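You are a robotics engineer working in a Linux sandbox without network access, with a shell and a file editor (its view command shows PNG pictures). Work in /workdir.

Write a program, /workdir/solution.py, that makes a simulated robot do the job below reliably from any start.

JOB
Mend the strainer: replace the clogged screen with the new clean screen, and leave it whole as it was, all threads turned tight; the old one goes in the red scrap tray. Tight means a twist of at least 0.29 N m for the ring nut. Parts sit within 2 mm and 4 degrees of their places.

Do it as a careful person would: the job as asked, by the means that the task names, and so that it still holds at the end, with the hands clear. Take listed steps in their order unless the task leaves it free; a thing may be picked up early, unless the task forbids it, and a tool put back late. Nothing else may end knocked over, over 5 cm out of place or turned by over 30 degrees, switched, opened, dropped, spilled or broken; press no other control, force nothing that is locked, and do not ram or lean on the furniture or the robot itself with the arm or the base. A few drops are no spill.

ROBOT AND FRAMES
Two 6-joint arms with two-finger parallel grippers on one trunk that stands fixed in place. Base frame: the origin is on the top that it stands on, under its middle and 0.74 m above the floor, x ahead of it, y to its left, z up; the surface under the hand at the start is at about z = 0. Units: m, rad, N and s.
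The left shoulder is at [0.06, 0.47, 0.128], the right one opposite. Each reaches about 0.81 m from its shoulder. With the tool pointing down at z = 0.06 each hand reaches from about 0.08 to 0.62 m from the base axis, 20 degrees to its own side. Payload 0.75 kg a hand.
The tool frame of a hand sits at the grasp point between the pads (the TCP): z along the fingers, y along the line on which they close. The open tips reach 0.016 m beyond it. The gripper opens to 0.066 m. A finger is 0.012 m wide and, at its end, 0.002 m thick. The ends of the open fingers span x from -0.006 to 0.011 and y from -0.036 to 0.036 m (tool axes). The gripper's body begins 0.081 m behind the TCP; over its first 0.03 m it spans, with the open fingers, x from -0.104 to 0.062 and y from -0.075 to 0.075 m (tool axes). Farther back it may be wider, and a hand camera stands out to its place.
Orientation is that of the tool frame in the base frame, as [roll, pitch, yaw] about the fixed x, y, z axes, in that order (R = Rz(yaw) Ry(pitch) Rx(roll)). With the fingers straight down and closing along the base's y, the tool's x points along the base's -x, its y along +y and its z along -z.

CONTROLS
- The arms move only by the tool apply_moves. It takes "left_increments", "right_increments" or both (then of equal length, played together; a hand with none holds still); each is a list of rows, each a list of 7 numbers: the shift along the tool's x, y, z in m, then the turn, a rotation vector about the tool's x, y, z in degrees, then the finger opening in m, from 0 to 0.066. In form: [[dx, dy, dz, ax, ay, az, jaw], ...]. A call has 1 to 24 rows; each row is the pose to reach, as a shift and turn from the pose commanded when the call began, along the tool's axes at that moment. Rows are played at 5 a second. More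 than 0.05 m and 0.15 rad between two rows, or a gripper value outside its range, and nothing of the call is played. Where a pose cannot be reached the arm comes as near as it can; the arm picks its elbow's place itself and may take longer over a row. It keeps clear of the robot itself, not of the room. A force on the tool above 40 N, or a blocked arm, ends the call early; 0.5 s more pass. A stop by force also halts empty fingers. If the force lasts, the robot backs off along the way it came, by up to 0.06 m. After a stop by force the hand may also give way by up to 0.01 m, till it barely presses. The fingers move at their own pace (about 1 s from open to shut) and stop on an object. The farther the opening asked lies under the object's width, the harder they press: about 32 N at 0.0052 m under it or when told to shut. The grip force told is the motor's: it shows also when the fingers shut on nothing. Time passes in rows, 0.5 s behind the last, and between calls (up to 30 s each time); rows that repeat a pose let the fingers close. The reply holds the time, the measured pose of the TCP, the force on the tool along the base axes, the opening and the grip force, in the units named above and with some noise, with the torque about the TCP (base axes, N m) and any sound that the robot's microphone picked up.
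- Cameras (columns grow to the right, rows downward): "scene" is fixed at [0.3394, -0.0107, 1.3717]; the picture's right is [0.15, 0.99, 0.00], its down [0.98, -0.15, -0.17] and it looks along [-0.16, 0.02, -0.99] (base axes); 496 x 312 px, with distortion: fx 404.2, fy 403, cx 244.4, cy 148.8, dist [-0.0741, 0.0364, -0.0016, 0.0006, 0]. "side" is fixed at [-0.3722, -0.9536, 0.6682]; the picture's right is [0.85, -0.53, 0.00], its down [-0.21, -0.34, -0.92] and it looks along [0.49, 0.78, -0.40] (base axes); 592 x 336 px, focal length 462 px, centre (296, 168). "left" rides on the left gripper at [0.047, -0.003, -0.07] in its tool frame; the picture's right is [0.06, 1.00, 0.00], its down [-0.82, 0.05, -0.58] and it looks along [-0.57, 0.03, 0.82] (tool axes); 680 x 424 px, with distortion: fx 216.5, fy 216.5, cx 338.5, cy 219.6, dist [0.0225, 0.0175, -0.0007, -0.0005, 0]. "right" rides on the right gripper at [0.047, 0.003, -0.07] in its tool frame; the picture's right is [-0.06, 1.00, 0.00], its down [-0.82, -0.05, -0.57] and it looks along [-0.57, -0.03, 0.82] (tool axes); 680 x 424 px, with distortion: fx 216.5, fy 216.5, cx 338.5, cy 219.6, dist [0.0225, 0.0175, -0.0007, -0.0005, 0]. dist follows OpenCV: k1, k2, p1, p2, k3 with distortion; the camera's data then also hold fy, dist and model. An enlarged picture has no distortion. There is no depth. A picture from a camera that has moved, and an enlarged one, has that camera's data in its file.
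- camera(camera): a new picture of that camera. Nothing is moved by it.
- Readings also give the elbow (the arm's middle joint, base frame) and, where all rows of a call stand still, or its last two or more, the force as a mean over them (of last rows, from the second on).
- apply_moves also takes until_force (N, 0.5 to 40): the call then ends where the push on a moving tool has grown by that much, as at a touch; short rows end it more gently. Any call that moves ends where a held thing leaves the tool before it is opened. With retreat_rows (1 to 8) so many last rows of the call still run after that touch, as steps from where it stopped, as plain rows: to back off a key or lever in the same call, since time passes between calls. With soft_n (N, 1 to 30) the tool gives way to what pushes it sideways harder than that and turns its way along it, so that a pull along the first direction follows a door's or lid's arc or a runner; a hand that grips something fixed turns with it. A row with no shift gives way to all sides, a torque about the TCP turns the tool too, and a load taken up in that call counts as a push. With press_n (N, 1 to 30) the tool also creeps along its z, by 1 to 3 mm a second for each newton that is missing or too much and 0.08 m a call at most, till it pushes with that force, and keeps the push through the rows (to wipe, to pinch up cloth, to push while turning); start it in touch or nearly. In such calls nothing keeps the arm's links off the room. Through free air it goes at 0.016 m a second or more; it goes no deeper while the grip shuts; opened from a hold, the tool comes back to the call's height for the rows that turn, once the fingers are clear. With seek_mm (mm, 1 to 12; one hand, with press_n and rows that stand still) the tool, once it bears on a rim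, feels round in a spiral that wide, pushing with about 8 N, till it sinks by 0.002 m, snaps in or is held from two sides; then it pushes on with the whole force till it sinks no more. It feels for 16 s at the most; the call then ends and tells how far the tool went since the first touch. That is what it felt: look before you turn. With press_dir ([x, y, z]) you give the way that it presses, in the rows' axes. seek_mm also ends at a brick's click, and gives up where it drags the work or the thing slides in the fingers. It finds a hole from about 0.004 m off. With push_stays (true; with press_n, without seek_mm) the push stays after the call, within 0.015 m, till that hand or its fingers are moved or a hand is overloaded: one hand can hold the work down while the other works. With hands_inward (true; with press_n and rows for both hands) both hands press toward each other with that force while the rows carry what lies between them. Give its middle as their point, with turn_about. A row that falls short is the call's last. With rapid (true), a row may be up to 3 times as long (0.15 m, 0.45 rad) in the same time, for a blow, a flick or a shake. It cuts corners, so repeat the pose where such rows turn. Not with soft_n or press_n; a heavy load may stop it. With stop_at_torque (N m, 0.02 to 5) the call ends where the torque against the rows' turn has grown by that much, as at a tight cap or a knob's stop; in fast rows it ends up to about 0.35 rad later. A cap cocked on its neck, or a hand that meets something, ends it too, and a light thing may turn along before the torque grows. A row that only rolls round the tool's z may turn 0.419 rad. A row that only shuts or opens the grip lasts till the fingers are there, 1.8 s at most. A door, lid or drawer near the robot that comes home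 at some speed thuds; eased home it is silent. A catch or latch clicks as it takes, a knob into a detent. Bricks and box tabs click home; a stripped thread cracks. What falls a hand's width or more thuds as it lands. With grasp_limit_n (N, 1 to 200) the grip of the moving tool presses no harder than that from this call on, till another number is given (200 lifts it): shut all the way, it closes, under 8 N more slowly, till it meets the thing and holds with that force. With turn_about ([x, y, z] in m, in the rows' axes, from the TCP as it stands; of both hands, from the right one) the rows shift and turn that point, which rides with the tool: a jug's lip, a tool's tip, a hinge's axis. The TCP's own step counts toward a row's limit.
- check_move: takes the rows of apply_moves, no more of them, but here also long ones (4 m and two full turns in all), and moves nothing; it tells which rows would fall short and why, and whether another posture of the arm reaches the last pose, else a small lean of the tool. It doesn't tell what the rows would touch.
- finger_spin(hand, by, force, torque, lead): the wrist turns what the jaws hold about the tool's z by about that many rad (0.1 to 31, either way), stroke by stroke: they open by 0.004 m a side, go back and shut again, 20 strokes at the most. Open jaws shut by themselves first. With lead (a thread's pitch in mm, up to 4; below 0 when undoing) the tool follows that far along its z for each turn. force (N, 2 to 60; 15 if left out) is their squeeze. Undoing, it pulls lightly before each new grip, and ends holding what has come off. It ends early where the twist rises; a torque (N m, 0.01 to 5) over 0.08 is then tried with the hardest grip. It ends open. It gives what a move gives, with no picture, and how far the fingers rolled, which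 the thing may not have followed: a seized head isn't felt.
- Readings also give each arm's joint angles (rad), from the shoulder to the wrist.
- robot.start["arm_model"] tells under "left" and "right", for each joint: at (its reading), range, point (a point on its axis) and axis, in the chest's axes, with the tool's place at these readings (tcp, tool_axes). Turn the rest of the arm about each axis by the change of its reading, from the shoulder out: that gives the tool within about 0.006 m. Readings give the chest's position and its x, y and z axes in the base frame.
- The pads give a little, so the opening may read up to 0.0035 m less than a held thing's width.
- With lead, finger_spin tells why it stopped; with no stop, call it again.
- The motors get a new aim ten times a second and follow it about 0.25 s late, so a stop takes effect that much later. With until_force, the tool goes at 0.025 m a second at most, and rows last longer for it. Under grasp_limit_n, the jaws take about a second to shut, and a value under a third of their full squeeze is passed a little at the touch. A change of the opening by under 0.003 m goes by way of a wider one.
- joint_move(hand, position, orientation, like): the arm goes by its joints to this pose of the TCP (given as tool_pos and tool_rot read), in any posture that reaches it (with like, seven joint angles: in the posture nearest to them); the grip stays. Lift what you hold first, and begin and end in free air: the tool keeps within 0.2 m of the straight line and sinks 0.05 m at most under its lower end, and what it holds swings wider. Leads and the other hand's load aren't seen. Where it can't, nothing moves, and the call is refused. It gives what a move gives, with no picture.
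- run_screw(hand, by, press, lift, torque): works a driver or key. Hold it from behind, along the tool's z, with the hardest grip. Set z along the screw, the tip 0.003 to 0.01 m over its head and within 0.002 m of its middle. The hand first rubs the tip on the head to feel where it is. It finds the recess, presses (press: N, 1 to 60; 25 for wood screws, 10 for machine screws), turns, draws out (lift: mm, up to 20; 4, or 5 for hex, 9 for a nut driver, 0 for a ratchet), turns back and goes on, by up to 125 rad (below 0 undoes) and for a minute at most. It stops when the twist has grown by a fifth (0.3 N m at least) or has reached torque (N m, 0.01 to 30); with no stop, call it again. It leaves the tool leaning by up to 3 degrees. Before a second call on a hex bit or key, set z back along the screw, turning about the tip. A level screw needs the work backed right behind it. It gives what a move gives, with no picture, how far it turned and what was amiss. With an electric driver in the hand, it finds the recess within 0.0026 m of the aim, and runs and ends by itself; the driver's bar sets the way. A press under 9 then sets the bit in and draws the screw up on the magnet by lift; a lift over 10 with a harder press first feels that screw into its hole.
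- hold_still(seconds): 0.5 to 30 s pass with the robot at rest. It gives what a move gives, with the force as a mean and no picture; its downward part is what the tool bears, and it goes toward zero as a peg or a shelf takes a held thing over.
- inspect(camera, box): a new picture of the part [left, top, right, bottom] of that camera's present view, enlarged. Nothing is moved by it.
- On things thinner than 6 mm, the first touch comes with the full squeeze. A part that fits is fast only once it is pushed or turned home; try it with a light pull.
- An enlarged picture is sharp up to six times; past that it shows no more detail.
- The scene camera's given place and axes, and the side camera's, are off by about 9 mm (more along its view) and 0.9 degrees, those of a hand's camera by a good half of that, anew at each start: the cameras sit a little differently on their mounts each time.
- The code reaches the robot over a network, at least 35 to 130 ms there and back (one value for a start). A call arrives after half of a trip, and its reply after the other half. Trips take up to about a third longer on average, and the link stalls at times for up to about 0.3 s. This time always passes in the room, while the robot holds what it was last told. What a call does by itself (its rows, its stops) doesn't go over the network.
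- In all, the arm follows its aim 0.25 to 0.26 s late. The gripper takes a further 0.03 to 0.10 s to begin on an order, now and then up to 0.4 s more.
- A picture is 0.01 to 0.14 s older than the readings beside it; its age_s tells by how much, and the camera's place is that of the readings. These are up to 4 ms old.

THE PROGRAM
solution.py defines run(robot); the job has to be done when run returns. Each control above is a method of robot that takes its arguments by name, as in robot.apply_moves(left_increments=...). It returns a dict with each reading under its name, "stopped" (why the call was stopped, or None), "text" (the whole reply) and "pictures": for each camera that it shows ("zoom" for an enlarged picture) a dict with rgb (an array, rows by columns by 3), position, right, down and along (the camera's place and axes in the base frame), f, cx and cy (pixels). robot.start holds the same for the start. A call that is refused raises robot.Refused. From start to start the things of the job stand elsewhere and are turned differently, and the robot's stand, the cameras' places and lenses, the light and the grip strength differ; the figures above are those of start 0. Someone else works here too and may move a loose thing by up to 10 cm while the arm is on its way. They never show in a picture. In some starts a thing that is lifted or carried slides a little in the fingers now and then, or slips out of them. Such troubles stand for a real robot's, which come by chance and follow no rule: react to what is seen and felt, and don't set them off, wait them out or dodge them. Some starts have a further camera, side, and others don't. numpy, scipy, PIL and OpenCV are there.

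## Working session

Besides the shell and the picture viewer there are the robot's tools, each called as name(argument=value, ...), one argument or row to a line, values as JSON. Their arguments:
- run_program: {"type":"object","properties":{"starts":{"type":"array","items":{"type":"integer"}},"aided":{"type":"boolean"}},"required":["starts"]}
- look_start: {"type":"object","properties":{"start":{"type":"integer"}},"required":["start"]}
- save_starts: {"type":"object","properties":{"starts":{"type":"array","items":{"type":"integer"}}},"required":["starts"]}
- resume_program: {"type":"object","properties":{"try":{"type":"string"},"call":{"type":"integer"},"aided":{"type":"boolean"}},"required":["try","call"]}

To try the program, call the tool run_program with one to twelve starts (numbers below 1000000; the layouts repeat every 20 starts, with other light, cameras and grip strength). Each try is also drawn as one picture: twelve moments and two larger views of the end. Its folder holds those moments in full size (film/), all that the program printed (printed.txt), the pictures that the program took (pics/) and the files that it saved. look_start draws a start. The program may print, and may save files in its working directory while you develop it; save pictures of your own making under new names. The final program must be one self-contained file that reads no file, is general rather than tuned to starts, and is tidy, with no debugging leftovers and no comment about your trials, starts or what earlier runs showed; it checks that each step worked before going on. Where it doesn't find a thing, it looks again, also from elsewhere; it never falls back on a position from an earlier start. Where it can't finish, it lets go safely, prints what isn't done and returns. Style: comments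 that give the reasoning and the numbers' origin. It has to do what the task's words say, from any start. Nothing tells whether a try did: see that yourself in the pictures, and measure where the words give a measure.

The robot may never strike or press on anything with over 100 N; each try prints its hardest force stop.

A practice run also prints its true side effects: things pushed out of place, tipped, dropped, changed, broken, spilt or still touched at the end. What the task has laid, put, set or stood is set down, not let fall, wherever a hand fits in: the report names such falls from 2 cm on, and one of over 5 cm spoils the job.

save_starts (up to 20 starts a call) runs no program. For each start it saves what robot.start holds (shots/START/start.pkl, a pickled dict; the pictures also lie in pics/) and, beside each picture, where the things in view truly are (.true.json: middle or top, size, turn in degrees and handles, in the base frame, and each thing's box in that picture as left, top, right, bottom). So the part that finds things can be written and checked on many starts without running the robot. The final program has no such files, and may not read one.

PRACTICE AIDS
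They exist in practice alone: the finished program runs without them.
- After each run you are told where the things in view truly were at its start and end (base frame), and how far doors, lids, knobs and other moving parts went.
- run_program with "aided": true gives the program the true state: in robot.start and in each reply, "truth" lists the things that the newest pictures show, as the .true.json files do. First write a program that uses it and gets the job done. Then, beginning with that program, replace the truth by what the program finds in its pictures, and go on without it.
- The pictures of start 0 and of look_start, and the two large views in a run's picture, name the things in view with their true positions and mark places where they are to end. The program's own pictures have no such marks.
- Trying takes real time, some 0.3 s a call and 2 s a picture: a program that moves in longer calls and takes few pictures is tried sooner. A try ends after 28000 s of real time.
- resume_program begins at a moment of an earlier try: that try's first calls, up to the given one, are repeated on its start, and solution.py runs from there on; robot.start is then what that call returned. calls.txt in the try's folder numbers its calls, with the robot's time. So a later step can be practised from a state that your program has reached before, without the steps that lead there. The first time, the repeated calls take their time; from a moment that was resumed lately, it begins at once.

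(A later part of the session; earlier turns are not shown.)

```bash
cd /workdir && cat dev.py e5.py tab.py mont.py && python3 tab.py
```

```text
import pickle
np.set_printoptions(precision=4,suppress=True,linewidth=200)
LOG=[]
def truth(robot,reply=None):
    r=reply or robot.camera(camera='scene')
    return {t['name']:t for t in r['truth']}
def tell(robot,label=''):
    T=truth(robot); print(label,{k:(T[k]['centre'],T[k]['yaw'],T[k]['tilt']) for k in('ring nut','strainer bowl','clogged screen','clean screen') if k in T})
def keep(tag,view,arm=None,**k):
    LOG.append(dict(tag=tag,picture=view.picture,pose=view.pose,tool=None if arm is None else arm.pose,width=None if arm is None else arm.width,**k)); pickle.dump(LOG,open('log.pkl','wb'))
def show(arm,label,goal=None):
    r=arm.reply;h=arm.side;p=arm.pose
    print(label,'t',r['time'],'p',(p[:3,3]*1000).round(1),'tilt',(p[:2,2]/DEG).round(1),'F',r[h+'_wrist_force'],'Tz',r[h+'_wrist_torque'][2],'w',r[h+'_gripper_width'],r[h+'_grip_force'],'q6',r[h+'_joint angles'][6],r['stopped'] or '', '' if goal is None else (difference(goal,p)[:3]*1000).round(1))
def said(r): print('   >',[l for l in r['text'].split('\n') if not l.startswith(('left_','right_','chest','time'))])
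def side(robot,P,rad=0.06,cam='side'):
    v=View(robot.start['pictures'][cam]) if cam in robot.start['pictures'] else None
    return enlarged(robot,cam,v,around(frame(P),(rad,rad),(-rad,rad)))
def survey(robot,arm,S):
    arm.move(at_height(arm.pose,0.3))
    arm.move(downward(S,0.28,0))
    print('mount',arm.calibrate_mount(),difference(arm.mount,arm.told_mount)*1000)
    plate=None
    for d,z,yaw in(((0,0),0.26,0),((-0.03,0.06),0.2,-50),((-0.03,-0.05),0.2,30),((0,0),0.16,0)):
        arm.move(downward(S[:2]+d,z,yaw*DEG),hold=3)
        view=arm.picture(around(frame(S),(0.09,0.09),(0,0.04)))
        seen=search_plate(view,S[:2])
        if seen is None: print('no plate'); continue
        if plate is None: plate=frame([*seen[:2,3],0],rotation(UP*np.arctan2(seen[1,0],seen[0,0])))
        if seen[:3,0]@plate[:3,0]<0: seen=seen@frame(axes=rotation(UP*np.pi))
        arm.sightings.append((arm.q,inverse(seen)@arm.pose)); plate=arm.calibrate(plate,False); S=plate[:3,3]
    print('plate',plate[:3,3],plate[:2,0],arm.calibration[:6]/DEG,arm.calibration[6:])
    return plate
def turn(arm,S,z,y0,y1,step=0.14,**k):
    n=int(abs(y1-y0)/step)+1; path=[arm.q]
    for i in range(1,n+1): path.append(arm.joints_for(downward(S,z,y0+(y1-y0)*i/n),path[-1]))
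    return arm.play(path[1:],1,**k)
def run(robot):
    arm=Arm(robot,'left'); S0=np.array(truth(robot,robot.start)['ring nut']['centre'])*[1,1,0]
    plate=survey(robot,arm,S0); S=plate[:3,3]; Y0=-135*DEG;Y1=45*DEG
    for z in(0.13,0.08,0.054):
        g=downward(S,z,Y0); arm.settle(g,pace=0.01); v,n=arm.sight(plate); show(arm,'sighted %d'%n,g); keep('approach',v,arm,plate=plate)
    arm.settle(g); arm.set_jaw(0.0); show(arm,'grip',g)
    for a in (1,2,4,7,10,15,20,30,45,60):
        turn(arm,S,z,np.arctan2(-arm.pose[1,0],-arm.pose[0,0]),Y0+a*DEG); show(arm,'a%d %.1f'%(a,(np.arctan2(-arm.pose[1,0],-arm.pose[0,0])-Y0)/DEG))
    turn(arm,S,z,Y0+60*DEG,Y1); show(arm,'turned'); tell(robot)
    for k in range(7):
        z=truth(robot)['ring nut']['centre'][2]+0.008
        arm.set_jaw(OPEN); v,n=arm.sight(plate); keep('open',v,arm,plate=plate); show(arm,'sighted %d'%n)
        arm.settle(downward(S,z,Y1)); turn(arm,S,z,Y1,Y0); arm.settle(downward(S,z,Y0)); arm.set_jaw(0.0); show(arm,'grip')
        turn(arm,S,z,Y0,Y1); show(arm,'turned'); tell(robot)
    side(robot,S0+[0,0,0.06])
    for d in (0.004,0.008,0.014):
        arm.move(downward(S,z+d,Y1),pace=0.002); show(arm,'pull'); tell(robot)
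    side(robot,S0+[0,0,0.06])
import json,pickle,glob
for s in range(20):
    T={}
    for f in glob.glob(f'shots/{s}/pics/*.true.json'):
        for t in json.load(open(f))['things']: T[t['name']]=t
    st=pickle.load(open(f'shots/{s}/start.pkl','rb'))
    print('---',s,list(st['pictures']),st['left_tool_pos'],st['right_tool_pos'],st['arm_model']['left']['point'][1], st['chest position'], st['pictures']['scene']['position'], st['pictures']['scene']['rgb'].shape, st['pictures']['left']['rgb'].shape, st['pictures']['left']['f'])
    for n,t in T.items():
        if n in('strainer bowl','ring nut','clean screen','clogged screen','leaflet','scrap tray'): print('   ',n,t.get('centre',t.get('top')),t['size'],t['yaw'],t.get('foot_top_z'))
    print('    others',[(n,t.get('centre',[0,0,0])[:2]) for n,t in T.items() if n not in('strainer bowl','ring nut','clean screen','clogged screen','leaflet','scrap tray','red scrap tray')])
import sys
from PIL import Image
def mont(files,out,cols=2,scale=1.0):
    ims=[Image.open(f).convert('RGB') for f in files]
    ims=[i.resize((int(i.width*scale),int(i.height*scale)),Image.LANCZOS) for i in ims]
    w=max(i.width for i in ims);h=max(i.height for i in ims)
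    rows=(len(ims)+cols-1)//cols
    M=Image.new('RGB',(w*cols,h*rows))
    for k,i in enumerate(ims): M.paste(i,((k%cols)*w,(k//cols)*h))
    M.save(out)
if __name__=='__main__':
    mont(sys.argv[4:],sys.argv[1],int(sys.argv[2]),float(sys.argv[3]))
--- 0 ['scene', 'right', 'left', 'side'] [0.2675, 0.1119, 0.2846] [0.2666, -0.1133, 0.299] [0.06, 0.47, 0.0] [0.0001, -0.0, 0.1281] [ 0.3394 -0.0107  1.3717] (312, 496, 3) (424, 680, 3) 216.5
    clean screen [0.196, -0.054, 0.028] [0.032, 0.032, 0.056] -141.0 [0.0, 0.056]
    strainer bowl [0.2, 0.08, 0.071] [0.049, 0.049, 0.058] -90.0 [0.042, 0.1]
    ring nut [0.2, 0.08, 0.046] [0.059, 0.059, 0.018] -90.0 [0.037, 0.055]
    clogged screen [0.2, 0.08, 0.066] [0.032, 0.032, 0.056] -90.0 [0.038, 0.094]
    leaflet [0.398, 0.099, 0.133] [0.42, 0.193, 0.265] -89.0 [0.0, 0.265]
    scrap tray [0.35, -0.21, 0.018] [0.13, 0.11, 0.035] -93.0 [0.0, 0.035]
    others [('descaler tub', [0.585, -0.165]), ('spring tub', [0.51, -0.37]), ('sealant bottle', [0.445, 0.44])]
--- 1 ['scene', 'right', 'left', 'side'] [0.3102, 0.1712, 0.2509] [0.3289, -0.1308, 0.2495] [0.06, 0.47, 0.0] [-0.0001, -0.0001, 0.1281] [-0.0927 -0.0483  0.925 ] (312, 496, 3) (424, 680, 3) 216.5
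    clean screen [0.11, -0.044, 0.028] [0.032, 0.032, 0.056] 11.0 [0.0, 0.056]
    strainer bowl [0.2, 0.08, 0.071] [0.049, 0.049, 0.058] -90.0 [0.042, 0.1]
    ring nut [0.2, 0.08, 0.046] [0.059, 0.059, 0.018] -90.0 [0.037, 0.055]
    clogged screen [0.2, 0.08, 0.066] [0.032, 0.032, 0.056] -90.0 [0.038, 0.094]
    leaflet [0.395, 0.039, 0.133] [0.42, 0.193, 0.265] -81.0 [0.0, 0.265]
    scrap tray [0.141, -0.176, 0.018] [0.13, 0.11, 0.035] -98.0 [0.0, 0.035]
    others [('descaler tub', [0.585, -0.165]), ('spring tub', [0.51, -0.37]), ('sealant bottle', [0.445, 0.44]), ('gaskets carton', [0.605, -0.29]), ('washer tub', [0.495, -0.46]), ('o-ring tub', [0.44, 0.525])]
--- 2 ['scene', 'right', 'left', 'side'] [0.3225, 0.1471, 0.2508] [0.3221, -0.1467, 0.2501] [0.06, 0.47, 0.0] [-0.0001, 0.0, 0.1279] [-0.2166  0.1092  1.3666] (312, 496, 3) (424, 680, 3) 216.5
    clean screen [0.103, 0.044, 0.028] [0.032, 0.032, 0.056] -46.0 [0.0, 0.056]
    strainer bowl [0.2, 0.08, 0.071] [0.049, 0.049, 0.058] -90.0 [0.042, 0.1]
    ring nut [0.2, 0.08, 0.046] [0.059, 0.059, 0.018] -90.0 [0.037, 0.055]
    clogged screen [0.2, 0.08, 0.066] [0.032, 0.032, 0.056] -90.0 [0.038, 0.094]
    leaflet [0.476, 0.137, 0.133] [0.42, 0.193, 0.265] -86.0 [0.0, 0.265]
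    scrap tray [0.35, -0.21, 0.018] [0.13, 0.11, 0.035] -93.0 [0.0, 0.035]
    others [('descaler tub', [0.585, -0.165]), ('spring tub', [0.51, -0.37]), ('sealant bottle', [0.445, 0.44]), ('gaskets carton', [0.605, -0.29]), ('oil bottle', [0.57, 0.395]), ('washer tub', [0.495, -0.46])]
--- 3 ['scene', 'right', 'left', 'side'] [0.2903, 0.0168, 0.2484] [0.3907, -0.459, 0.2844] [0.06, 0.47, 0.0] [-0.0, -0.0002, 0.128] [ 0.0929 -0.321   1.0336] (312, 496, 3) (424, 680, 3) 216.5
    clean screen [0.189, -0.199, 0.028] [0.032, 0.032, 0.056] -10.0 [0.0, 0.056]
    strainer bowl [0.15, 0.03, 0.071] [0.049, 0.049, 0.058] -90.0 [0.042, 0.1]
    ring nut [0.15, 0.03, 0.046] [0.059, 0.059, 0.018] -90.0 [0.037, 0.055]
    clogged screen [0.15, 0.03, 0.066] [0.032, 0.032, 0.056] -90.0 [0.038, 0.094]
    leaflet [0.402, 0.056, 0.133] [0.42, 0.193, 0.265] -91.0 [0.0, 0.265]
    scrap tray [0.3, -0.26, 0.018] [0.13, 0.11, 0.035] -93.0 [0.0, 0.035]
    others [('spring tub', [0.46, -0.42]), ('washer tub', [0.445, -0.51]), ('hose tails carton', [0.55, -0.49]), ('gaskets carton', [0.555, -0.34]), ('descaler tub', [0.535, -0.215]), ('sealant bottle', [0.395, 0.39]), ('oil bottle', [0.52, 0.345])]
--- 4 ['scene', 'right', 'left', 'side'] [0.3388, 0.1041, 0.2494] [0.3081, -0.1749, 0.2509] [0.06, 0.47, 0.0] [-0.0001, 0.0001, 0.128] [-0.0394  0.2064  1.0016] (312, 496, 3) (424, 680, 3) 216.5
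    clean screen [0.155, -0.116, 0.028] [0.032, 0.032, 0.056] 64.0 [0.0, 0.056]
    strainer bowl [0.2, 0.08, 0.071] [0.049, 0.049, 0.058] -90.0 [0.042, 0.1]
    ring nut [0.2, 0.08, 0.046] [0.059, 0.059, 0.018] -90.0 [0.037, 0.055]
    clogged screen [0.2, 0.08, 0.066] [0.032, 0.032, 0.056] -90.0 [0.038, 0.094]
    leaflet [0.483, 0.119, 0.133] [0.42, 0.193, 0.265] -88.0 [0.0, 0.265]
    scrap tray [0.35, -0.21, 0.018] [0.13, 0.11, 0.035] -93.0 [0.0, 0.035]
    others [('descaler tub', [0.585, -0.165]), ('spring tub', [0.51, -0.37]), ('gaskets carton', [0.605, -0.29]), ('washer tub', [0.495, -0.46]), ('sealant bottle', [0.445, 0.44]), ('oil bottle', [0.57, 0.395]), ('hose tails carton', [0.6, -0.44])]
--- 5 ['scene', 'right', 'left', 'side'] [0.3429, 0.0902, 0.2496] [0.3436, -0.2392, 0.2512] [0.06, 0.47, 0.0] [-0.0, -0.0001, 0.1279] [-0.1521 -0.0314  1.0163] (312, 496, 3) (424, 680, 3) 216.5
    clean screen [0.117, -0.081, 0.028] [0.032, 0.032, 0.056] -134.0 [0.0, 0.056]
    strainer bowl [0.2, 0.03, 0.071] [0.049, 0.049, 0.058] -90.0 [0.042, 0.1]
    ring nut [0.2, 0.03, 0.046] [0.059, 0.059, 0.018] -90.0 [0.037, 0.055]
    clogged screen [0.2, 0.03, 0.066] [0.032, 0.032, 0.056] -90.0 [0.038, 0.094]
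    leaflet [0.355, 0.079, 0.133] [0.42, 0.193, 0.265] -88.0 [0.0, 0.265]
    scrap tray [0.35, -0.26, 0.018] [0.13, 0.11, 0.035] -93.0 [0.0, 0.035]
    others [('descaler tub', [0.585, -0.215]), ('spring tub', [0.51, -0.42]), ('gaskets carton', [0.605, -0.34]), ('sealant bottle', [0.445, 0.39]), ('washer tub', [0.495, -0.51]), ('oil bottle', [0.57, 0.345]), ('hose tails carton', [0.6, -0.49])]
--- 6 ['scene', 'right', 'left', 'side'] [0.3169, 0.1584, 0.2507] [0.3317, -0.1247, 0.2498] [0.06, 0.47, 0.0] [0.0, -0.0001, 0.1281] [0.0365 0.1422 1.3738] (312, 496, 3) (424, 680, 3) 216.5
    clean screen [0.278, -0.011, 0.028] [0.032, 0.032, 0.056] 174.0 [0.0, 0.056]
    strainer bowl [0.2, 0.08, 0.071] [0.049, 0.049, 0.058] -90.0 [0.042, 0.1]
    ring nut [0.2, 0.08, 0.046] [0.059, 0.059, 0.018] -90.0 [0.037, 0.055]
    clogged screen [0.2, 0.08, 0.066] [0.032, 0.032, 0.056] -90.0 [0.038, 0.094]
    leaflet [0.477, 0.121, 0.133] [0.42, 0.193, 0.265] -105.0 [0.0, 0.265]
    scrap tray [0.35, -0.21, 0.018] [0.13, 0.11, 0.035] -93.0 [0.0, 0.035]
    others [('descaler tub', [0.585, -0.165]), ('spring tub', [0.51, -0.37]), ('sealant bottle', [0.445, 0.44]), ('gaskets carton', [0.605, -0.29]), ('oil bottle', [0.57, 0.395]), ('washer tub', [0.495, -0.46])]
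--- 7 ['scene', 'right', 'left', 'side'] [0.3284, 0.1336, 0.2507] [0.3056, -0.1803, 0.2967] [0.06, 0.47, 0.0] [-0.0001, -0.0001, 0.1279] [-0.0706  0.2517  0.9893] (312, 496, 3) (424, 680, 3) 216.5
    clean screen [0.15, -0.126, 0.028] [0.032, 0.032, 0.056] -91.0 [0.0, 0.056]
    strainer bowl [0.2, 0.08, 0.071] [0.049, 0.049, 0.058] -90.0 [0.042, 0.1]
    ring nut [0.2, 0.08, 0.046] [0.059, 0.059, 0.018] -90.0 [0.037, 0.055]
    clogged screen [0.2, 0.08, 0.066] [0.032, 0.032, 0.056] -90.0 [0.038, 0.094]
    leaflet [0.413, 0.121, 0.133] [0.42, 0.193, 0.265] -95.0 [0.0, 0.265]
    scrap tray [0.35, -0.21, 0.018] [0.13, 0.11, 0.035] -93.0 [0.0, 0.035]
    others [('descaler tub', [0.585, -0.165]), ('spring tub', [0.51, -0.37]), ('sealant bottle', [0.445, 0.44]), ('oil bottle', [0.57, 0.395]), ('gaskets carton', [0.605, -0.29]), ('washer tub', [0.495, -0.46])]
--- 8 ['scene', 'right', 'left', 'side'] [0.314, 0.1643, 0.2503] [0.3335, -0.1204, 0.249] [0.06, 0.47, 0.0] [-0.0, 0.0, 0.1279] [-0.1455  0.1545  1.0406] (312, 496, 3) (424, 680, 3) 216.5
    clean screen [0.099, -0.02, 0.028] [0.032, 0.032, 0.056] -94.0 [0.0, 0.056]
    strainer bowl [0.2, 0.08, 0.071] [0.049, 0.049, 0.058] -90.0 [0.042, 0.1]
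    ring nut [0.2, 0.08, 0.046] [0.059, 0.059, 0.018] -90.0 [0.037, 0.055]
    clogged screen [0.2, 0.08, 0.066] [0.032, 0.032, 0.056] -90.0 [0.038, 0.094]
    leaflet [0.385, 0.178, 0.133] [0.42, 0.193, 0.265] -98.0 [0.0, 0.265]
    scrap tray [0.35, -0.21, 0.018] [0.13, 0.11, 0.035] -93.0 [0.0, 0.035]
    others [('descaler tub', [0.585, -0.165]), ('sealant bottle', [0.445, 0.44]), ('spring tub', [0.51, -0.37]), ('gaskets carton', [0.605, -0.29]), ('o-ring tub', [0.44, 0.525]), ('washer tub', [0.495, -0.46])]
--- 9 ['scene', 'right', 'left', 'side'] [0.3118, 0.168, 0.2505] [0.3377, -0.1072, 0.2493] [0.06, 0.47, 0.0] [-0.0001, -0.0001, 0.1281] [-0.172   0.2305  1.0226] (312, 496, 3) (424, 680, 3) 216.5
    clean screen [0.047, 0.092, 0.028] [0.032, 0.032, 0.056] -39.0 [0.0, 0.056]
    strainer bowl [0.2, 0.08, 0.071] [0.049, 0.049, 0.058] -90.0 [0.042, 0.1]
    ring nut [0.2, 0.08, 0.046] [0.059, 0.059, 0.018] -90.0 [0.037, 0.055]
    clogged screen [0.2, 0.08, 0.066] [0.032, 0.032, 0.056] -90.0 [0.038, 0.094]
    leaflet [0.385, 0.132, 0.133] [0.42, 0.193, 0.265] -100.0 [0.0, 0.265]
    scrap tray [0.35, -0.21, 0.018] [0.13, 0.11, 0.035] -93.0 [0.0, 0.035]
    others [('descaler tub', [0.585, -0.165]), ('sealant bottle', [0.445, 0.44]), ('spring tub', [0.51, -0.37]), ('gaskets carton', [0.605, -0.29]), ('oil bottle', [0.57, 0.395]), ('o-ring tub', [0.44, 0.525]), ('washer tub', [0.495, -0.46])]
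--- 10 ['scene', 'right', 'left', 'side'] [0.3211, 0.1508, 0.2504] [0.3451, -0.0813, 0.2485] [0.06, 0.47, 0.0] [0.0, 0.0, 0.1282] [ 0.301  -0.1655  1.0083] (312, 496, 3) (424, 680, 3) 216.5
    clean screen [0.322, 0.081, 0.028] [0.032, 0.032, 0.056] -107.0 [0.0, 0.056]
    strainer bowl [0.2, 0.08, 0.071] [0.049, 0.049, 0.058] -90.0 [0.042, 0.1]
    ring nut [0.2, 0.08, 0.046] [0.059, 0.059, 0.018] -90.0 [0.037, 0.055]
    clogged screen [0.2, 0.08, 0.066] [0.032, 0.032, 0.056] -90.0 [0.038, 0.094]
    leaflet [0.505, 0.11, 0.133] [0.42, 0.193, 0.265] -87.0 [0.0, 0.265]
    scrap tray [0.35, -0.21, 0.018] [0.13, 0.11, 0.035] -93.0 [0.0, 0.035]
    others [('descaler tub', [0.585, -0.165]), ('sealant bottle', [0.445, 0.44]), ('spring tub', [0.51, -0.37]), ('gaskets carton', [0.605, -0.29]), ('oil bottle', [0.57, 0.395])]
--- 11 ['scene', 'right', 'left', 'side'] [0.3184, 0.1555, 0.2498] [0.3343, -0.1177, 0.2496] [0.06, 0.47, 0.0] [-0.0001, -0.0001, 0.1281] [ 0.1676 -0.0152  0.9751] (312, 496, 3) (424, 680, 3) 216.5
    clean screen [0.174, -0.014, 0.028] [0.032, 0.032, 0.056] 156.0 [0.0, 0.056]
    strainer bowl [0.1, 0.08, 0.071] [0.049, 0.049, 0.058] -90.0 [0.042, 0.1]
    ring nut [0.1, 0.08, 0.046] [0.059, 0.059, 0.018] -90.0 [0.037, 0.055]
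    clogged screen [0.1, 0.08, 0.066] [0.032, 0.032, 0.056] -90.0 [0.038, 0.094]
    leaflet [0.318, 0.171, 0.133] [0.42, 0.193, 0.265] -88.0 [0.0, 0.265]
    scrap tray [0.124, -0.144, 0.018] [0.13, 0.11, 0.035] -158.0 [0.0, 0.035]
    others [('descaler tub', [0.485, -0.165]), ('gaskets carton', [0.505, -0.29]), ('spring tub', [0.41, -0.37]), ('oil bottle', [0.47, 0.395]), ('sealant bottle', [0.345, 0.44]), ('washer tub', [0.395, -0.46]), ('hose tails carton', [0.5, -0.44]), ('o-ring tub', [0.34, 0.525])]
--- 12 ['scene', 'right', 'left', 'side'] [0.3124, 0.1676, 0.2509] [0.326, -0.139, 0.2505] [0.06, 0.47, 0.0] [0.0001, 0.0001, 0.1283] [0.0616 0.3064 0.9687] (312, 496, 3) (424, 680, 3) 216.5
    clean screen [0.145, -0.005, 0.028] [0.032, 0.032, 0.056] 131.0 [0.0, 0.056]
    strainer bowl [0.3, 0.08, 0.071] [0.049, 0.049, 0.058] -90.0 [0.042, 0.1]
    ring nut [0.3, 0.08, 0.046] [0.059, 0.059, 0.018] -90.0 [0.037, 0.055]
    clogged screen [0.3, 0.08, 0.066] [0.032, 0.032, 0.056] -90.0 [0.038, 0.094]
    scrap tray [0.366, -0.151, 0.018] [0.13, 0.11, 0.035] -121.0 [0.0, 0.035]
    leaflet [0.596, 0.112, 0.133] [0.42, 0.193, 0.265] -84.0 [0.0, 0.265]
    others [('descaler tub', [0.685, -0.165]), ('sealant bottle', [0.545, 0.44]), ('spring tub', [0.61, -0.37])]
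--- 13 ['scene', 'right', 'left', 'side'] [0.2898, 0.0174, 0.2486] [0.3408, -0.243, 0.2513] [0.06, 0.47, 0.0] [0.0001, -0.0, 0.1279] [ 0.0365 -0.0607  0.9823] (312, 496, 3) (424, 680, 3) 216.5
    clean screen [0.136, -0.089, 0.028] [0.032, 0.032, 0.056] -123.0 [0.0, 0.056]
    strainer bowl [0.15, 0.03, 0.071] [0.049, 0.049, 0.058] -90.0 [0.042, 0.1]
    ring nut [0.15, 0.03, 0.046] [0.059, 0.059, 0.018] -90.0 [0.037, 0.055]
    clogged screen [0.15, 0.03, 0.066] [0.032, 0.032, 0.056] -90.0 [0.038, 0.094]
    leaflet [0.371, 0.096, 0.133] [0.42, 0.193, 0.265] -93.0 [0.0, 0.265]
    scrap tray [0.155, -0.212, 0.018] [0.13, 0.11, 0.035] -103.0 [0.0, 0.035]
    others [('descaler tub', [0.535, -0.215]), ('spring tub', [0.46, -0.42]), ('gaskets carton', [0.555, -0.34]), ('washer tub', [0.445, -0.51]), ('hose tails carton', [0.55, -0.49]), ('sealant bottle', [0.395, 0.39])]
--- 14 ['scene', 'right', 'left', 'side'] [0.3507, 0.2283, 0.2506] [0.3391, -0.1029, 0.2504] [0.06, 0.47, 0.0] [0.0001, 0.0, 0.1279] [-0.2464  0.0473  1.0188] (312, 496, 3) (424, 680, 3) 216.5
    clean screen [0.072, 0.088, 0.028] [0.032, 0.032, 0.056] 154.0 [0.0, 0.056]
    strainer bowl [0.2, 0.08, 0.071] [0.049, 0.049, 0.058] -90.0 [0.042, 0.1]
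    ring nut [0.2, 0.08, 0.046] [0.059, 0.059, 0.018] -90.0 [0.037, 0.055]
    clogged screen [0.2, 0.08, 0.066] [0.032, 0.032, 0.056] -90.0 [0.038, 0.094]
    leaflet [0.379, 0.161, 0.133] [0.42, 0.193, 0.265] -98.0 [0.0, 0.265]
    scrap tray [0.35, -0.21, 0.018] [0.13, 0.11, 0.035] -93.0 [0.0, 0.035]
    others [('sealant bottle', [0.445, 0.44]), ('descaler tub', [0.585, -0.165]), ('oil bottle', [0.57, 0.395]), ('o-ring tub', [0.44, 0.525]), ('spring tub', [0.51, -0.37]), ('gaskets carton', [0.605, -0.29]), ('returns carton', [0.575, 0.55])]
--- 15 ['scene', 'right', 'left', 'side'] [0.3099, 0.1721, 0.2504] [0.2814, -0.0709, 0.2854] [0.06, 0.47, 0.0] [-0.0001, 0.0, 0.1278] [0.1271 0.0446 0.9476] (312, 496, 3) (424, 680, 3) 216.5
    clean screen [0.24, 0.136, 0.028] [0.032, 0.032, 0.056] -107.0 [0.0, 0.056]
    strainer bowl [0.25, 0.03, 0.071] [0.049, 0.049, 0.058] -90.0 [0.042, 0.1]
    ring nut [0.25, 0.03, 0.046] [0.059, 0.059, 0.018] -90.0 [0.037, 0.055]
    clogged screen [0.25, 0.03, 0.066] [0.032, 0.032, 0.056] -90.0 [0.038, 0.094]
    leaflet [0.467, 0.043, 0.133] [0.42, 0.193, 0.265] -92.0 [0.0, 0.265]
    scrap tray [0.232, -0.119, 0.018] [0.13, 0.11, 0.035] -169.0 [0.0, 0.035]
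    others [('sealant bottle', [0.495, 0.39]), ('oil bottle', [0.62, 0.345]), ('o-ring tub', [0.49, 0.475])]
--- 16 ['scene', 'right', 'left', 'side'] [0.2671, 0.1126, 0.2917] [0.3286, -0.1313, 0.2506] [0.06, 0.47, 0.0] [0.0002, -0.0, 0.128] [-0.0021 -0.026   1.0216] (312, 496, 3) (424, 680, 3) 216.5
    clean screen [0.185, -0.058, 0.028] [0.032, 0.032, 0.056] 97.0 [0.0, 0.056]
    strainer bowl [0.2, 0.08, 0.071] [0.049, 0.049, 0.058] -90.0 [0.042, 0.1]
    ring nut [0.2, 0.08, 0.046] [0.059, 0.059, 0.018] -90.0 [0.037, 0.055]
    clogged screen [0.2, 0.08, 0.066] [0.032, 0.032, 0.056] -90.0 [0.038, 0.094]
    scrap tray [0.35, -0.21, 0.018] [0.13, 0.11, 0.035] -93.0 [0.0, 0.035]
    leaflet [0.504, 0.128, 0.133] [0.42, 0.193, 0.265] -100.0 [0.0, 0.265]
    others [('descaler tub', [0.585, -0.165]), ('spring tub', [0.51, -0.37]), ('gaskets carton', [0.605, -0.29]), ('washer tub', [0.495, -0.46]), ('sealant bottle', [0.445, 0.44])]
--- 17 ['scene', 'right', 'left', 'side'] [0.3071, 0.1772, 0.2501] [0.2834, -0.0632, 0.2933] [0.06, 0.47, 0.0] [0.0004, 0.0, 0.1279] [0.0438 0.0774 0.987 ] (312, 496, 3) (424, 680, 3) 216.5
    clean screen [0.214, 0.049, 0.028] [0.032, 0.032, 0.056] -105.0 [0.0, 0.056]
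    strainer bowl [0.3, 0.08, 0.071] [0.049, 0.049, 0.058] -90.0 [0.042, 0.1]
    ring nut [0.3, 0.08, 0.046] [0.059, 0.059, 0.018] -90.0 [0.037, 0.055]
    clogged screen [0.3, 0.08, 0.066] [0.032, 0.032, 0.056] -90.0 [0.038, 0.094]
    scrap tray [0.356, -0.083, 0.018] [0.13, 0.11, 0.035] 58.0 [0.0, 0.035]
    leaflet [0.571, 0.12, 0.133] [0.42, 0.193, 0.265] -91.0 [0.0, 0.265]
    others [('sealant bottle', [0.545, 0.44])]
--- 18 ['scene', 'right', 'left', 'side'] [0.325, 0.1418, 0.2503] [0.3373, -0.1083, 0.25] [0.06, 0.47, 0.0] [0.0001, 0.0001, 0.1279] [-0.1304  0.2752  1.2962] (312, 496, 3) (424, 680, 3) 216.5
    clean screen [0.208, -0.108, 0.028] [0.032, 0.032, 0.056] 136.0 [0.0, 0.056]
    strainer bowl [0.3, 0.08, 0.071] [0.049, 0.049, 0.058] -90.0 [0.042, 0.1]
    ring nut [0.3, 0.08, 0.046] [0.059, 0.059, 0.018] -90.0 [0.037, 0.055]
    clogged screen [0.3, 0.08, 0.066] [0.032, 0.032, 0.056] -90.0 [0.038, 0.094]
    scrap tray [0.322, -0.131, 0.018] [0.13, 0.11, 0.035] 178.0 [0.0, 0.035]
    leaflet [0.524, 0.175, 0.133] [0.42, 0.193, 0.265] -89.0 [0.0, 0.265]
    others [('descaler tub', [0.685, -0.165]), ('sealant bottle', [0.545, 0.44]), ('spring tub', [0.61, -0.37])]
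--- 19 ['scene', 'right', 'left', 'side'] [0.3314, 0.1253, 0.2501] [0.307, -0.1767, 0.2504] [0.06, 0.47, 0.0] [0.0002, -0.0, 0.128] [0.0534 0.1497 1.0381] (312, 496, 3) (424, 680, 3) 216.5
    clean screen [0.211, -0.177, 0.028] [0.032, 0.032, 0.056] -130.0 [0.0, 0.056]
    strainer bowl [0.3, 0.08, 0.071] [0.049, 0.049, 0.058] -90.0 [0.042, 0.1]
    ring nut [0.3, 0.08, 0.046] [0.059, 0.059, 0.018] -90.0 [0.037, 0.055]
    clogged screen [0.3, 0.08, 0.066] [0.032, 0.032, 0.056] -90.0 [0.038, 0.094]
    scrap tray [0.45, -0.21, 0.018] [0.13, 0.11, 0.035] -93.0 [0.0, 0.035]
    leaflet [0.594, 0.128, 0.133] [0.42, 0.193, 0.265] -91.0 [0.0, 0.265]
    others [('spring tub', [0.61, -0.37]), ('descaler tub', [0.685, -0.165]), ('sealant bottle', [0.545, 0.44])]
```

View /workdir/start0/pics/000_side.png

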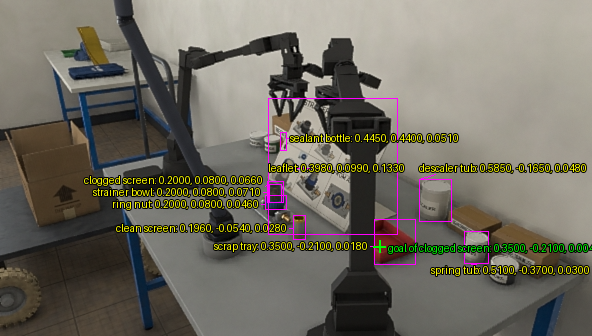

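```bash
cd /workdir && ls runs runs/007_start16 runs/007_start16/pics && cat runs/007_start16/printed.txt && cat runs/007_start16/calls.txt | cut -c1-200 | head -80
```

```text
runs:
002_start0
003_start16
004_start10
004_start12
004_start17
004_start18
004_start19
004_start2
004_start4
004_start6
005_start12
005_start16
006_start16
007_start16

runs/007_start16:
calls.txt
film
film.png
log.pkl
pics
printed.txt
solution.py

runs/007_start16/pics:
000_left.json
000_left.png
000_right.json
000_right.png
000_scene.json
000_scene.png
000_side.json
000_side.png
003_zoom.json
003_zoom.png
005_zoom.json
005_zoom.png
008_zoom.json
008_zoom.png
010_zoom.json
010_zoom.png
013_zoom.json
013_zoom.png
023_zoom.json
023_zoom.png
026_zoom.json
026_zoom.png
034_zoom.json
034_zoom.png
057_scene.json
057_scene.png
058_scene.json
058_scene.png
060_zoom.json
060_zoom.png
075_scene.json
075_scene.png
076_scene.json
076_scene.png
078_zoom.json
078_zoom.png
093_scene.json
093_scene.png
094_scene.json
094_scene.png
096_zoom.json
096_zoom.png
110_scene.json
110_scene.png
111_scene.json
111_scene.png
113_zoom.json
113_zoom.png
mount True [ 9.8485 -8.1977 -6.2743 -4.7582  0.7746  2.7483]
plate [0.1897 0.0736 0.    ] [ 0.9999 -0.0131] [-0.0001  0.1135  0.0652  2.9362  0.8654  1.6244] [-0.      0.     -0.0021]
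sighted 6 t 27.7 p [189.9  73.8 129.8] tilt [-0.2  0.3] F [-3.5, 11.9, -3.3] Tz 0.06 w 0.066 0.2 q6 -1.127  [-0.2 -0.2  0.2]
sighted 5 t 30.5 p [191.3  74.8  80.2] tilt [0.1 0.1] F [4.2, -13.5, -3.3] Tz 0.0 w 0.066 0.0 q6 -1.133  [-1.6 -1.2 -0.2]
sighted 4 t 36.9 p [191.2  75.5  54.7] tilt [-0.1  0.2] F [-3.9, 15.3, -2.2] Tz -0.01 w 0.066 0.1 q6 -1.129  [-1.5 -1.9 -0.7]
grip t 44.3 p [190.   73.4  51.9] tilt [0.1 0.5] F [-3.1, 9.6, 5.5] Tz 0.01 w 0.0582 32.9 q6 -1.127  [-0.3  0.2  2.1]
a1 0.1 t 45.3 p [190.   73.4  51.9] tilt [-0.1  0.1] F [6.4, -20.0, -0.2] Tz -0.32 w 0.0582 32.9 q6 -1.127  
a2 2.0 t 46.2 p [189.8  73.5  52. ] tilt [0.1 0.1] F [8.3, -20.5, -7.1] Tz -0.18 w 0.0582 33.1 q6 -1.093  
a4 4.2 t 47.2 p [189.8  73.7  52. ] tilt [0.3 0.2] F [9.8, -24.5, -11.2] Tz -0.11 w 0.0579 32.4 q6 -1.049  
a7 7.2 t 48.2 p [189.9  73.8  52.1] tilt [-0.1  0.1] F [2.1, -7.6, -19.9] Tz -0.15 w 0.0577 32.5 q6 -1.005  
a10 10.2 t 49.1 p [189.9  73.8  52.2] tilt [-0.1  0.1] F [4.7, -13.2, -17.0] Tz -0.06 w 0.0582 32.5 q6 -0.951  
a15 14.6 t 50.1 p [189.5  74.   52.3] tilt [-0.   0.2] F [2.2, -6.4, -24.4] Tz -0.18 w 0.0582 32.6 q6 -0.874  
a20 20.4 t 51.1 p [189.4  74.   52.4] tilt [-0.1  0.2] F [6.9, -16.3, -22.9] Tz -0.08 w 0.0582 32.1 q6 -0.773  
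a30 29.9 t 52.2 p [189.1  74.1  52.5] tilt [-0.1  0.2] F [4.7, -12.6, -26.6] Tz -0.13 w 0.0582 32.8 q6 -0.606  
a45 45.1 t 53.4 p [188.9  74.3  52.6] tilt [-0.1  0.3] F [0.7, -2.1, -29.2] Tz -0.1 w 0.058 32.0 q6 -0.339  
a60 59.8 t 54.6 p [188.5  74.4  52.8] tilt [-0.1  0.4] F [0.5, -6.9, -24.1] Tz -0.14 w 0.058 32.1 q6 -0.082  
turned t 58.4 p [187.7  71.   54.1] tilt [-0.2 -0.5] F [1.8, -17.1, -25.0] Tz -0.08 w 0.058 32.4 q6 2.011  
 {'ring nut': ([0.2, 0.08, 0.047], 89.0, 0), 'strainer bowl': ([0.2, 0.08, 0.071], -90.0, 0), 'clogged screen': ([0.2, 0.08, 0.066], -90.0, 0), 'clean screen': ([0.185, -0.058, 0.028], 97.0, 0)}
sighted 4 t 60.1 p [192.3  72.2  67.8] tilt [ 1. -2.] F [-0.9, -0.9, -9.8] Tz -0.03 w 0.066 0.1 q6 2.016  
grip t 74.9 p [189.2  74.2  54.8] tilt [0.1 0.3] F [-1.9, 5.5, 3.2] Tz -0.01 w 0.058 33.0 q6 -1.131  
turned t 80.3 p [189.   73.9  56. ] tilt [-0. -0.] F [3.3, -15.9, -0.7] Tz -0.08 w 0.058 33.3 q6 2.005  
 {'ring nut': ([0.2, 0.08, 0.049], -92.0, 0), 'strainer bowl': ([0.2, 0.08, 0.071], -90.0, 0), 'clogged screen': ([0.2, 0.08, 0.066], -90.0, 0), 'clean screen': ([0.185, -0.058, 0.028], 97.0, 0)}
sighted 4 t 82.1 p [190.6  73.6  56.6] tilt [-0.1 -0.1] F [4.3, -11.7, -2.0] Tz -0.01 w 0.0661 0.0 q6 2.007  
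grip t 97.0 p [188.6  73.6  56.9] tilt [-0.1 -0.1] F [4.7, -15.1, 0.9] Tz -0.07 w 0.0575 33.1 q6 -1.134  
turned t 102.4 p [190.   74.7  57.8] tilt [-0.5  0.3] F [-4.2, 9.4, 9.4] Tz -0.16 w 0.0575 32.4 q6 1.993  
 {'ring nut': ([0.2, 0.08, 0.05], 88.0, 0), 'strainer bowl': ([0.2, 0.08, 0.071], -90.0, 0), 'clogged screen': ([0.2, 0.08, 0.066], -90.0, 0), 'clean screen': ([0.185, -0.058, 0.028], 97.0, 0)}
sighted 4 t 104.1 p [191.7  71.6  57.1] tilt [-0.3 -0.3] F [-4.1, 6.2, 2.3] Tz -0.04 w 0.0659 0.0 q6 1.997  
grip t 118.9 p [189.6  74.2  57.4] tilt [0.1 0. ] F [4.7, -12.9, -0.2] Tz 0.01 w 0.0581 33.0 q6 -1.14  
turned t 124.4 p [188.9  73.6  58.7] tilt [-0.2  0.1] F [-5.2, 12.3, 4.3] Tz -0.08 w 0.0581 32.8 q6 1.998  
 {'ring nut': ([0.2, 0.08, 0.052], -92.0, 0), 'strainer bowl': ([0.2, 0.08, 0.071], -90.0, 0), 'clogged screen': ([0.2, 0.08, 0.066], -90.0, 0), 'clean screen': ([0.185, -0.058, 0.028], 97.0, 0)}
sighted 4 t 126.0 p [191.   71.4  58.7] tilt [ 0.  -0.6] F [-2.0, 5.9, 2.3] Tz -0.06 w 0.0658 0.1 q6 2.0  
Traceback (most recent call last):
  File "solution.py", line 540, in run
    arm.settle(downward(S,z,Y1)); turn(arm,S,z,Y1,Y0); arm.settle(downward(S,z,Y0)); arm.set_jaw(0.0); show(arm,'grip')
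                                  ~~~~^^^^^^^^^^^^^^^
  File "solution.py", line 527, in turn
    return arm.play(path[1:],1,**k)
           ~~~~~~~~^^^^^^^^^^^^^^^^
  File "solution.py", line 435, in play
    reply = self.robot.apply_moves(**{self.side + "_increments": rows + rows[-1:] * hold}, **options)
Refused: row 1 steps farther than a row can; nothing moved
1 1.0 s apply_moves
2 2.6 s apply_moves
3 2.6 s inspect
4 4.5 s apply_moves
5 4.6 s inspect
6 8.1 s apply_moves
7 8.1 s inspect
8 12.7 s apply_moves
9 12.8 s inspect
10 15.8 s apply_moves
11 15.8 s inspect
12 21.9 s apply_moves
13 22.9 s apply_moves
14 23.8 s apply_moves
15 24.8 s apply_moves
16 25.7 s apply_moves
17 26.7 s apply_moves
18 27.7 s apply_moves
19 27.7 s inspect
20 29.6 s apply_moves
21 30.5 s apply_moves
22 30.6 s inspect
23 32.0 s apply_moves
24 33.0 s apply_moves
25 34.0 s apply_moves
26 35.0 s apply_moves
27 35.9 s apply_moves
28 36.9 s apply_moves
29 37.0 s inspect
30 38.0 s apply_moves
31 38.9 s apply_moves
32 39.9 s apply_moves
33 40.8 s apply_moves
34 41.8 s apply_moves
35 42.8 s apply_moves
36 44.3 s apply_moves
37 45.3 s apply_moves
38 46.2 s apply_moves
39 47.2 s apply_moves
40 48.2 s apply_moves
41 49.1 s apply_moves
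42 50.1 s apply_moves
43 51.1 s apply_moves
44 52.2 s apply_moves
45 53.4 s apply_moves
46 54.6 s apply_moves
47 58.4 s apply_moves
48 58.4 s camera
49 58.5 s camera
50 60.1 s apply_moves
51 60.1 s inspect
52 61.2 s apply_moves
53 62.1 s apply_moves
54 63.1 s apply_moves
55 64.0 s apply_moves
56 65.0 s apply_moves
57 70.4 s apply_moves
58 71.4 s apply_moves
59 72.4 s apply_moves
60 73.3 s apply_moves
61 74.9 s apply_moves
62 80.3 s apply_moves
63 80.4 s camera
64 80.4 s camera
65 82.1 s apply_moves
66 82.1 s inspect
67 83.2 s apply_moves
68 84.1 s apply_moves
69 89.6 s apply_moves
70 90.6 s apply_moves
71 91.5 s apply_moves
72 92.5 s apply_moves
73 93.5 s apply_moves
74 94.4 s apply_moves
75 95.4 s apply_moves
76 97.0 s apply_moves
77 102.4 s apply_moves
78 102.5 s camera
79 102.5 s camera
80 104.1 s apply_moves
```

```bash
cd /workdir && python3 mont.py v/m.png 2 1 runs/007_start16/pics/008_zoom.png runs/007_start16/pics/013_zoom.png runs/007_start16/pics/034_zoom.png runs/007_start16/pics/113_zoom.png && python3 -c "
from PIL import Image
print(Image.open('v/m.png').size)"
```

```text
(1360, 846)
```

View /workdir/v/m.png

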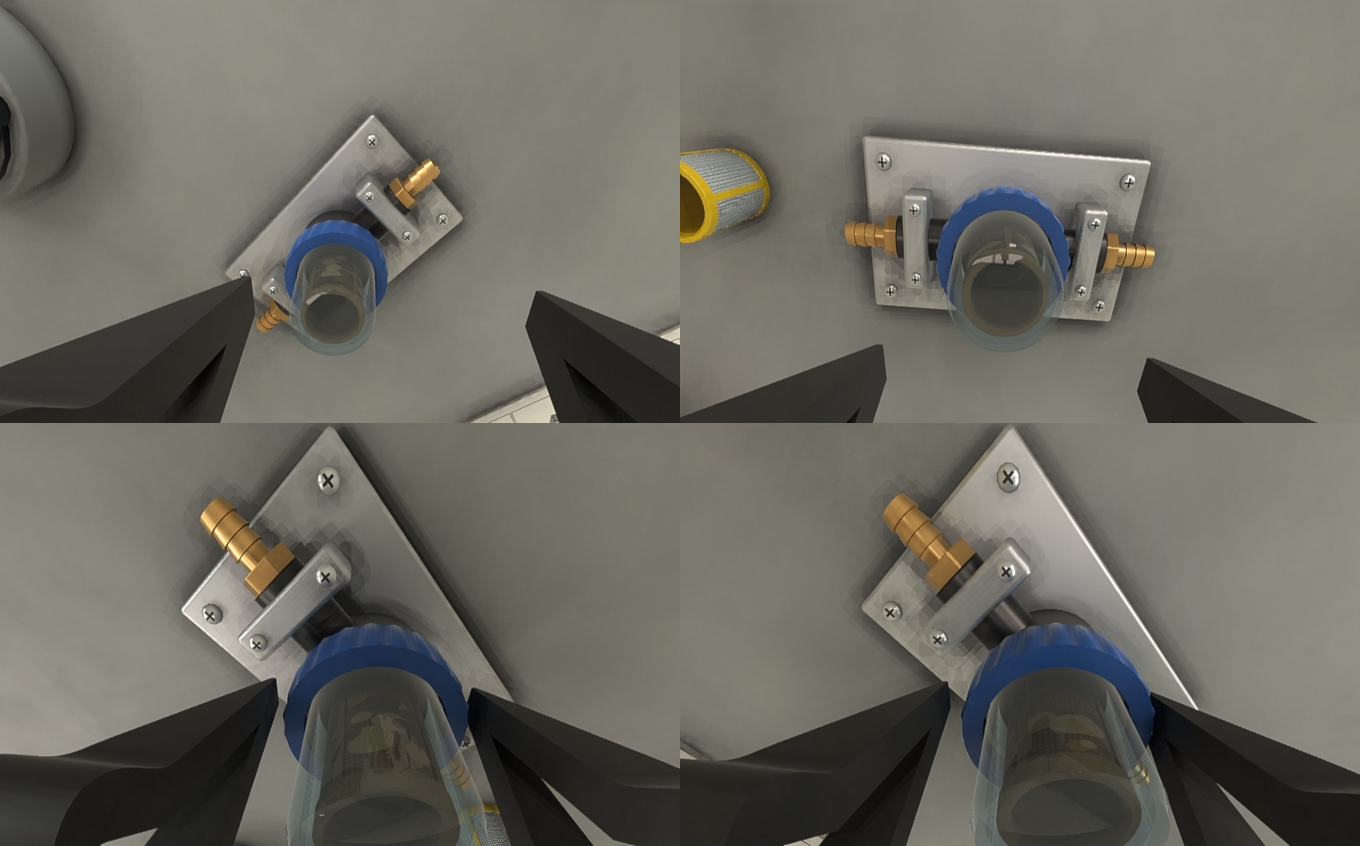

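```bash
cd /workdir && ls shots/1/pics && python3 - <<'E'
import pickle,cv2,numpy as np
ims=[]
for s in range(20):
    st=pickle.load(open(f'shots/{s}/start.pkl','rb'))
    ims.append(cv2.resize(st['pictures']['left']['rgb'],None,fx=0.55,fy=0.55,interpolation=cv2.INTER_AREA))
M=np.vstack([np.hstack(ims[i*4:i*4+4]) for i in range(5)])
cv2.imwrite('v/m.png',M[...,::-1])
E
```

```text
000_left.json
000_left.png
000_left.true.json
000_right.json
000_right.png
000_right.true.json
000_scene.json
000_scene.png
000_scene.true.json
000_side.json
000_side.png
000_side.true.json
```

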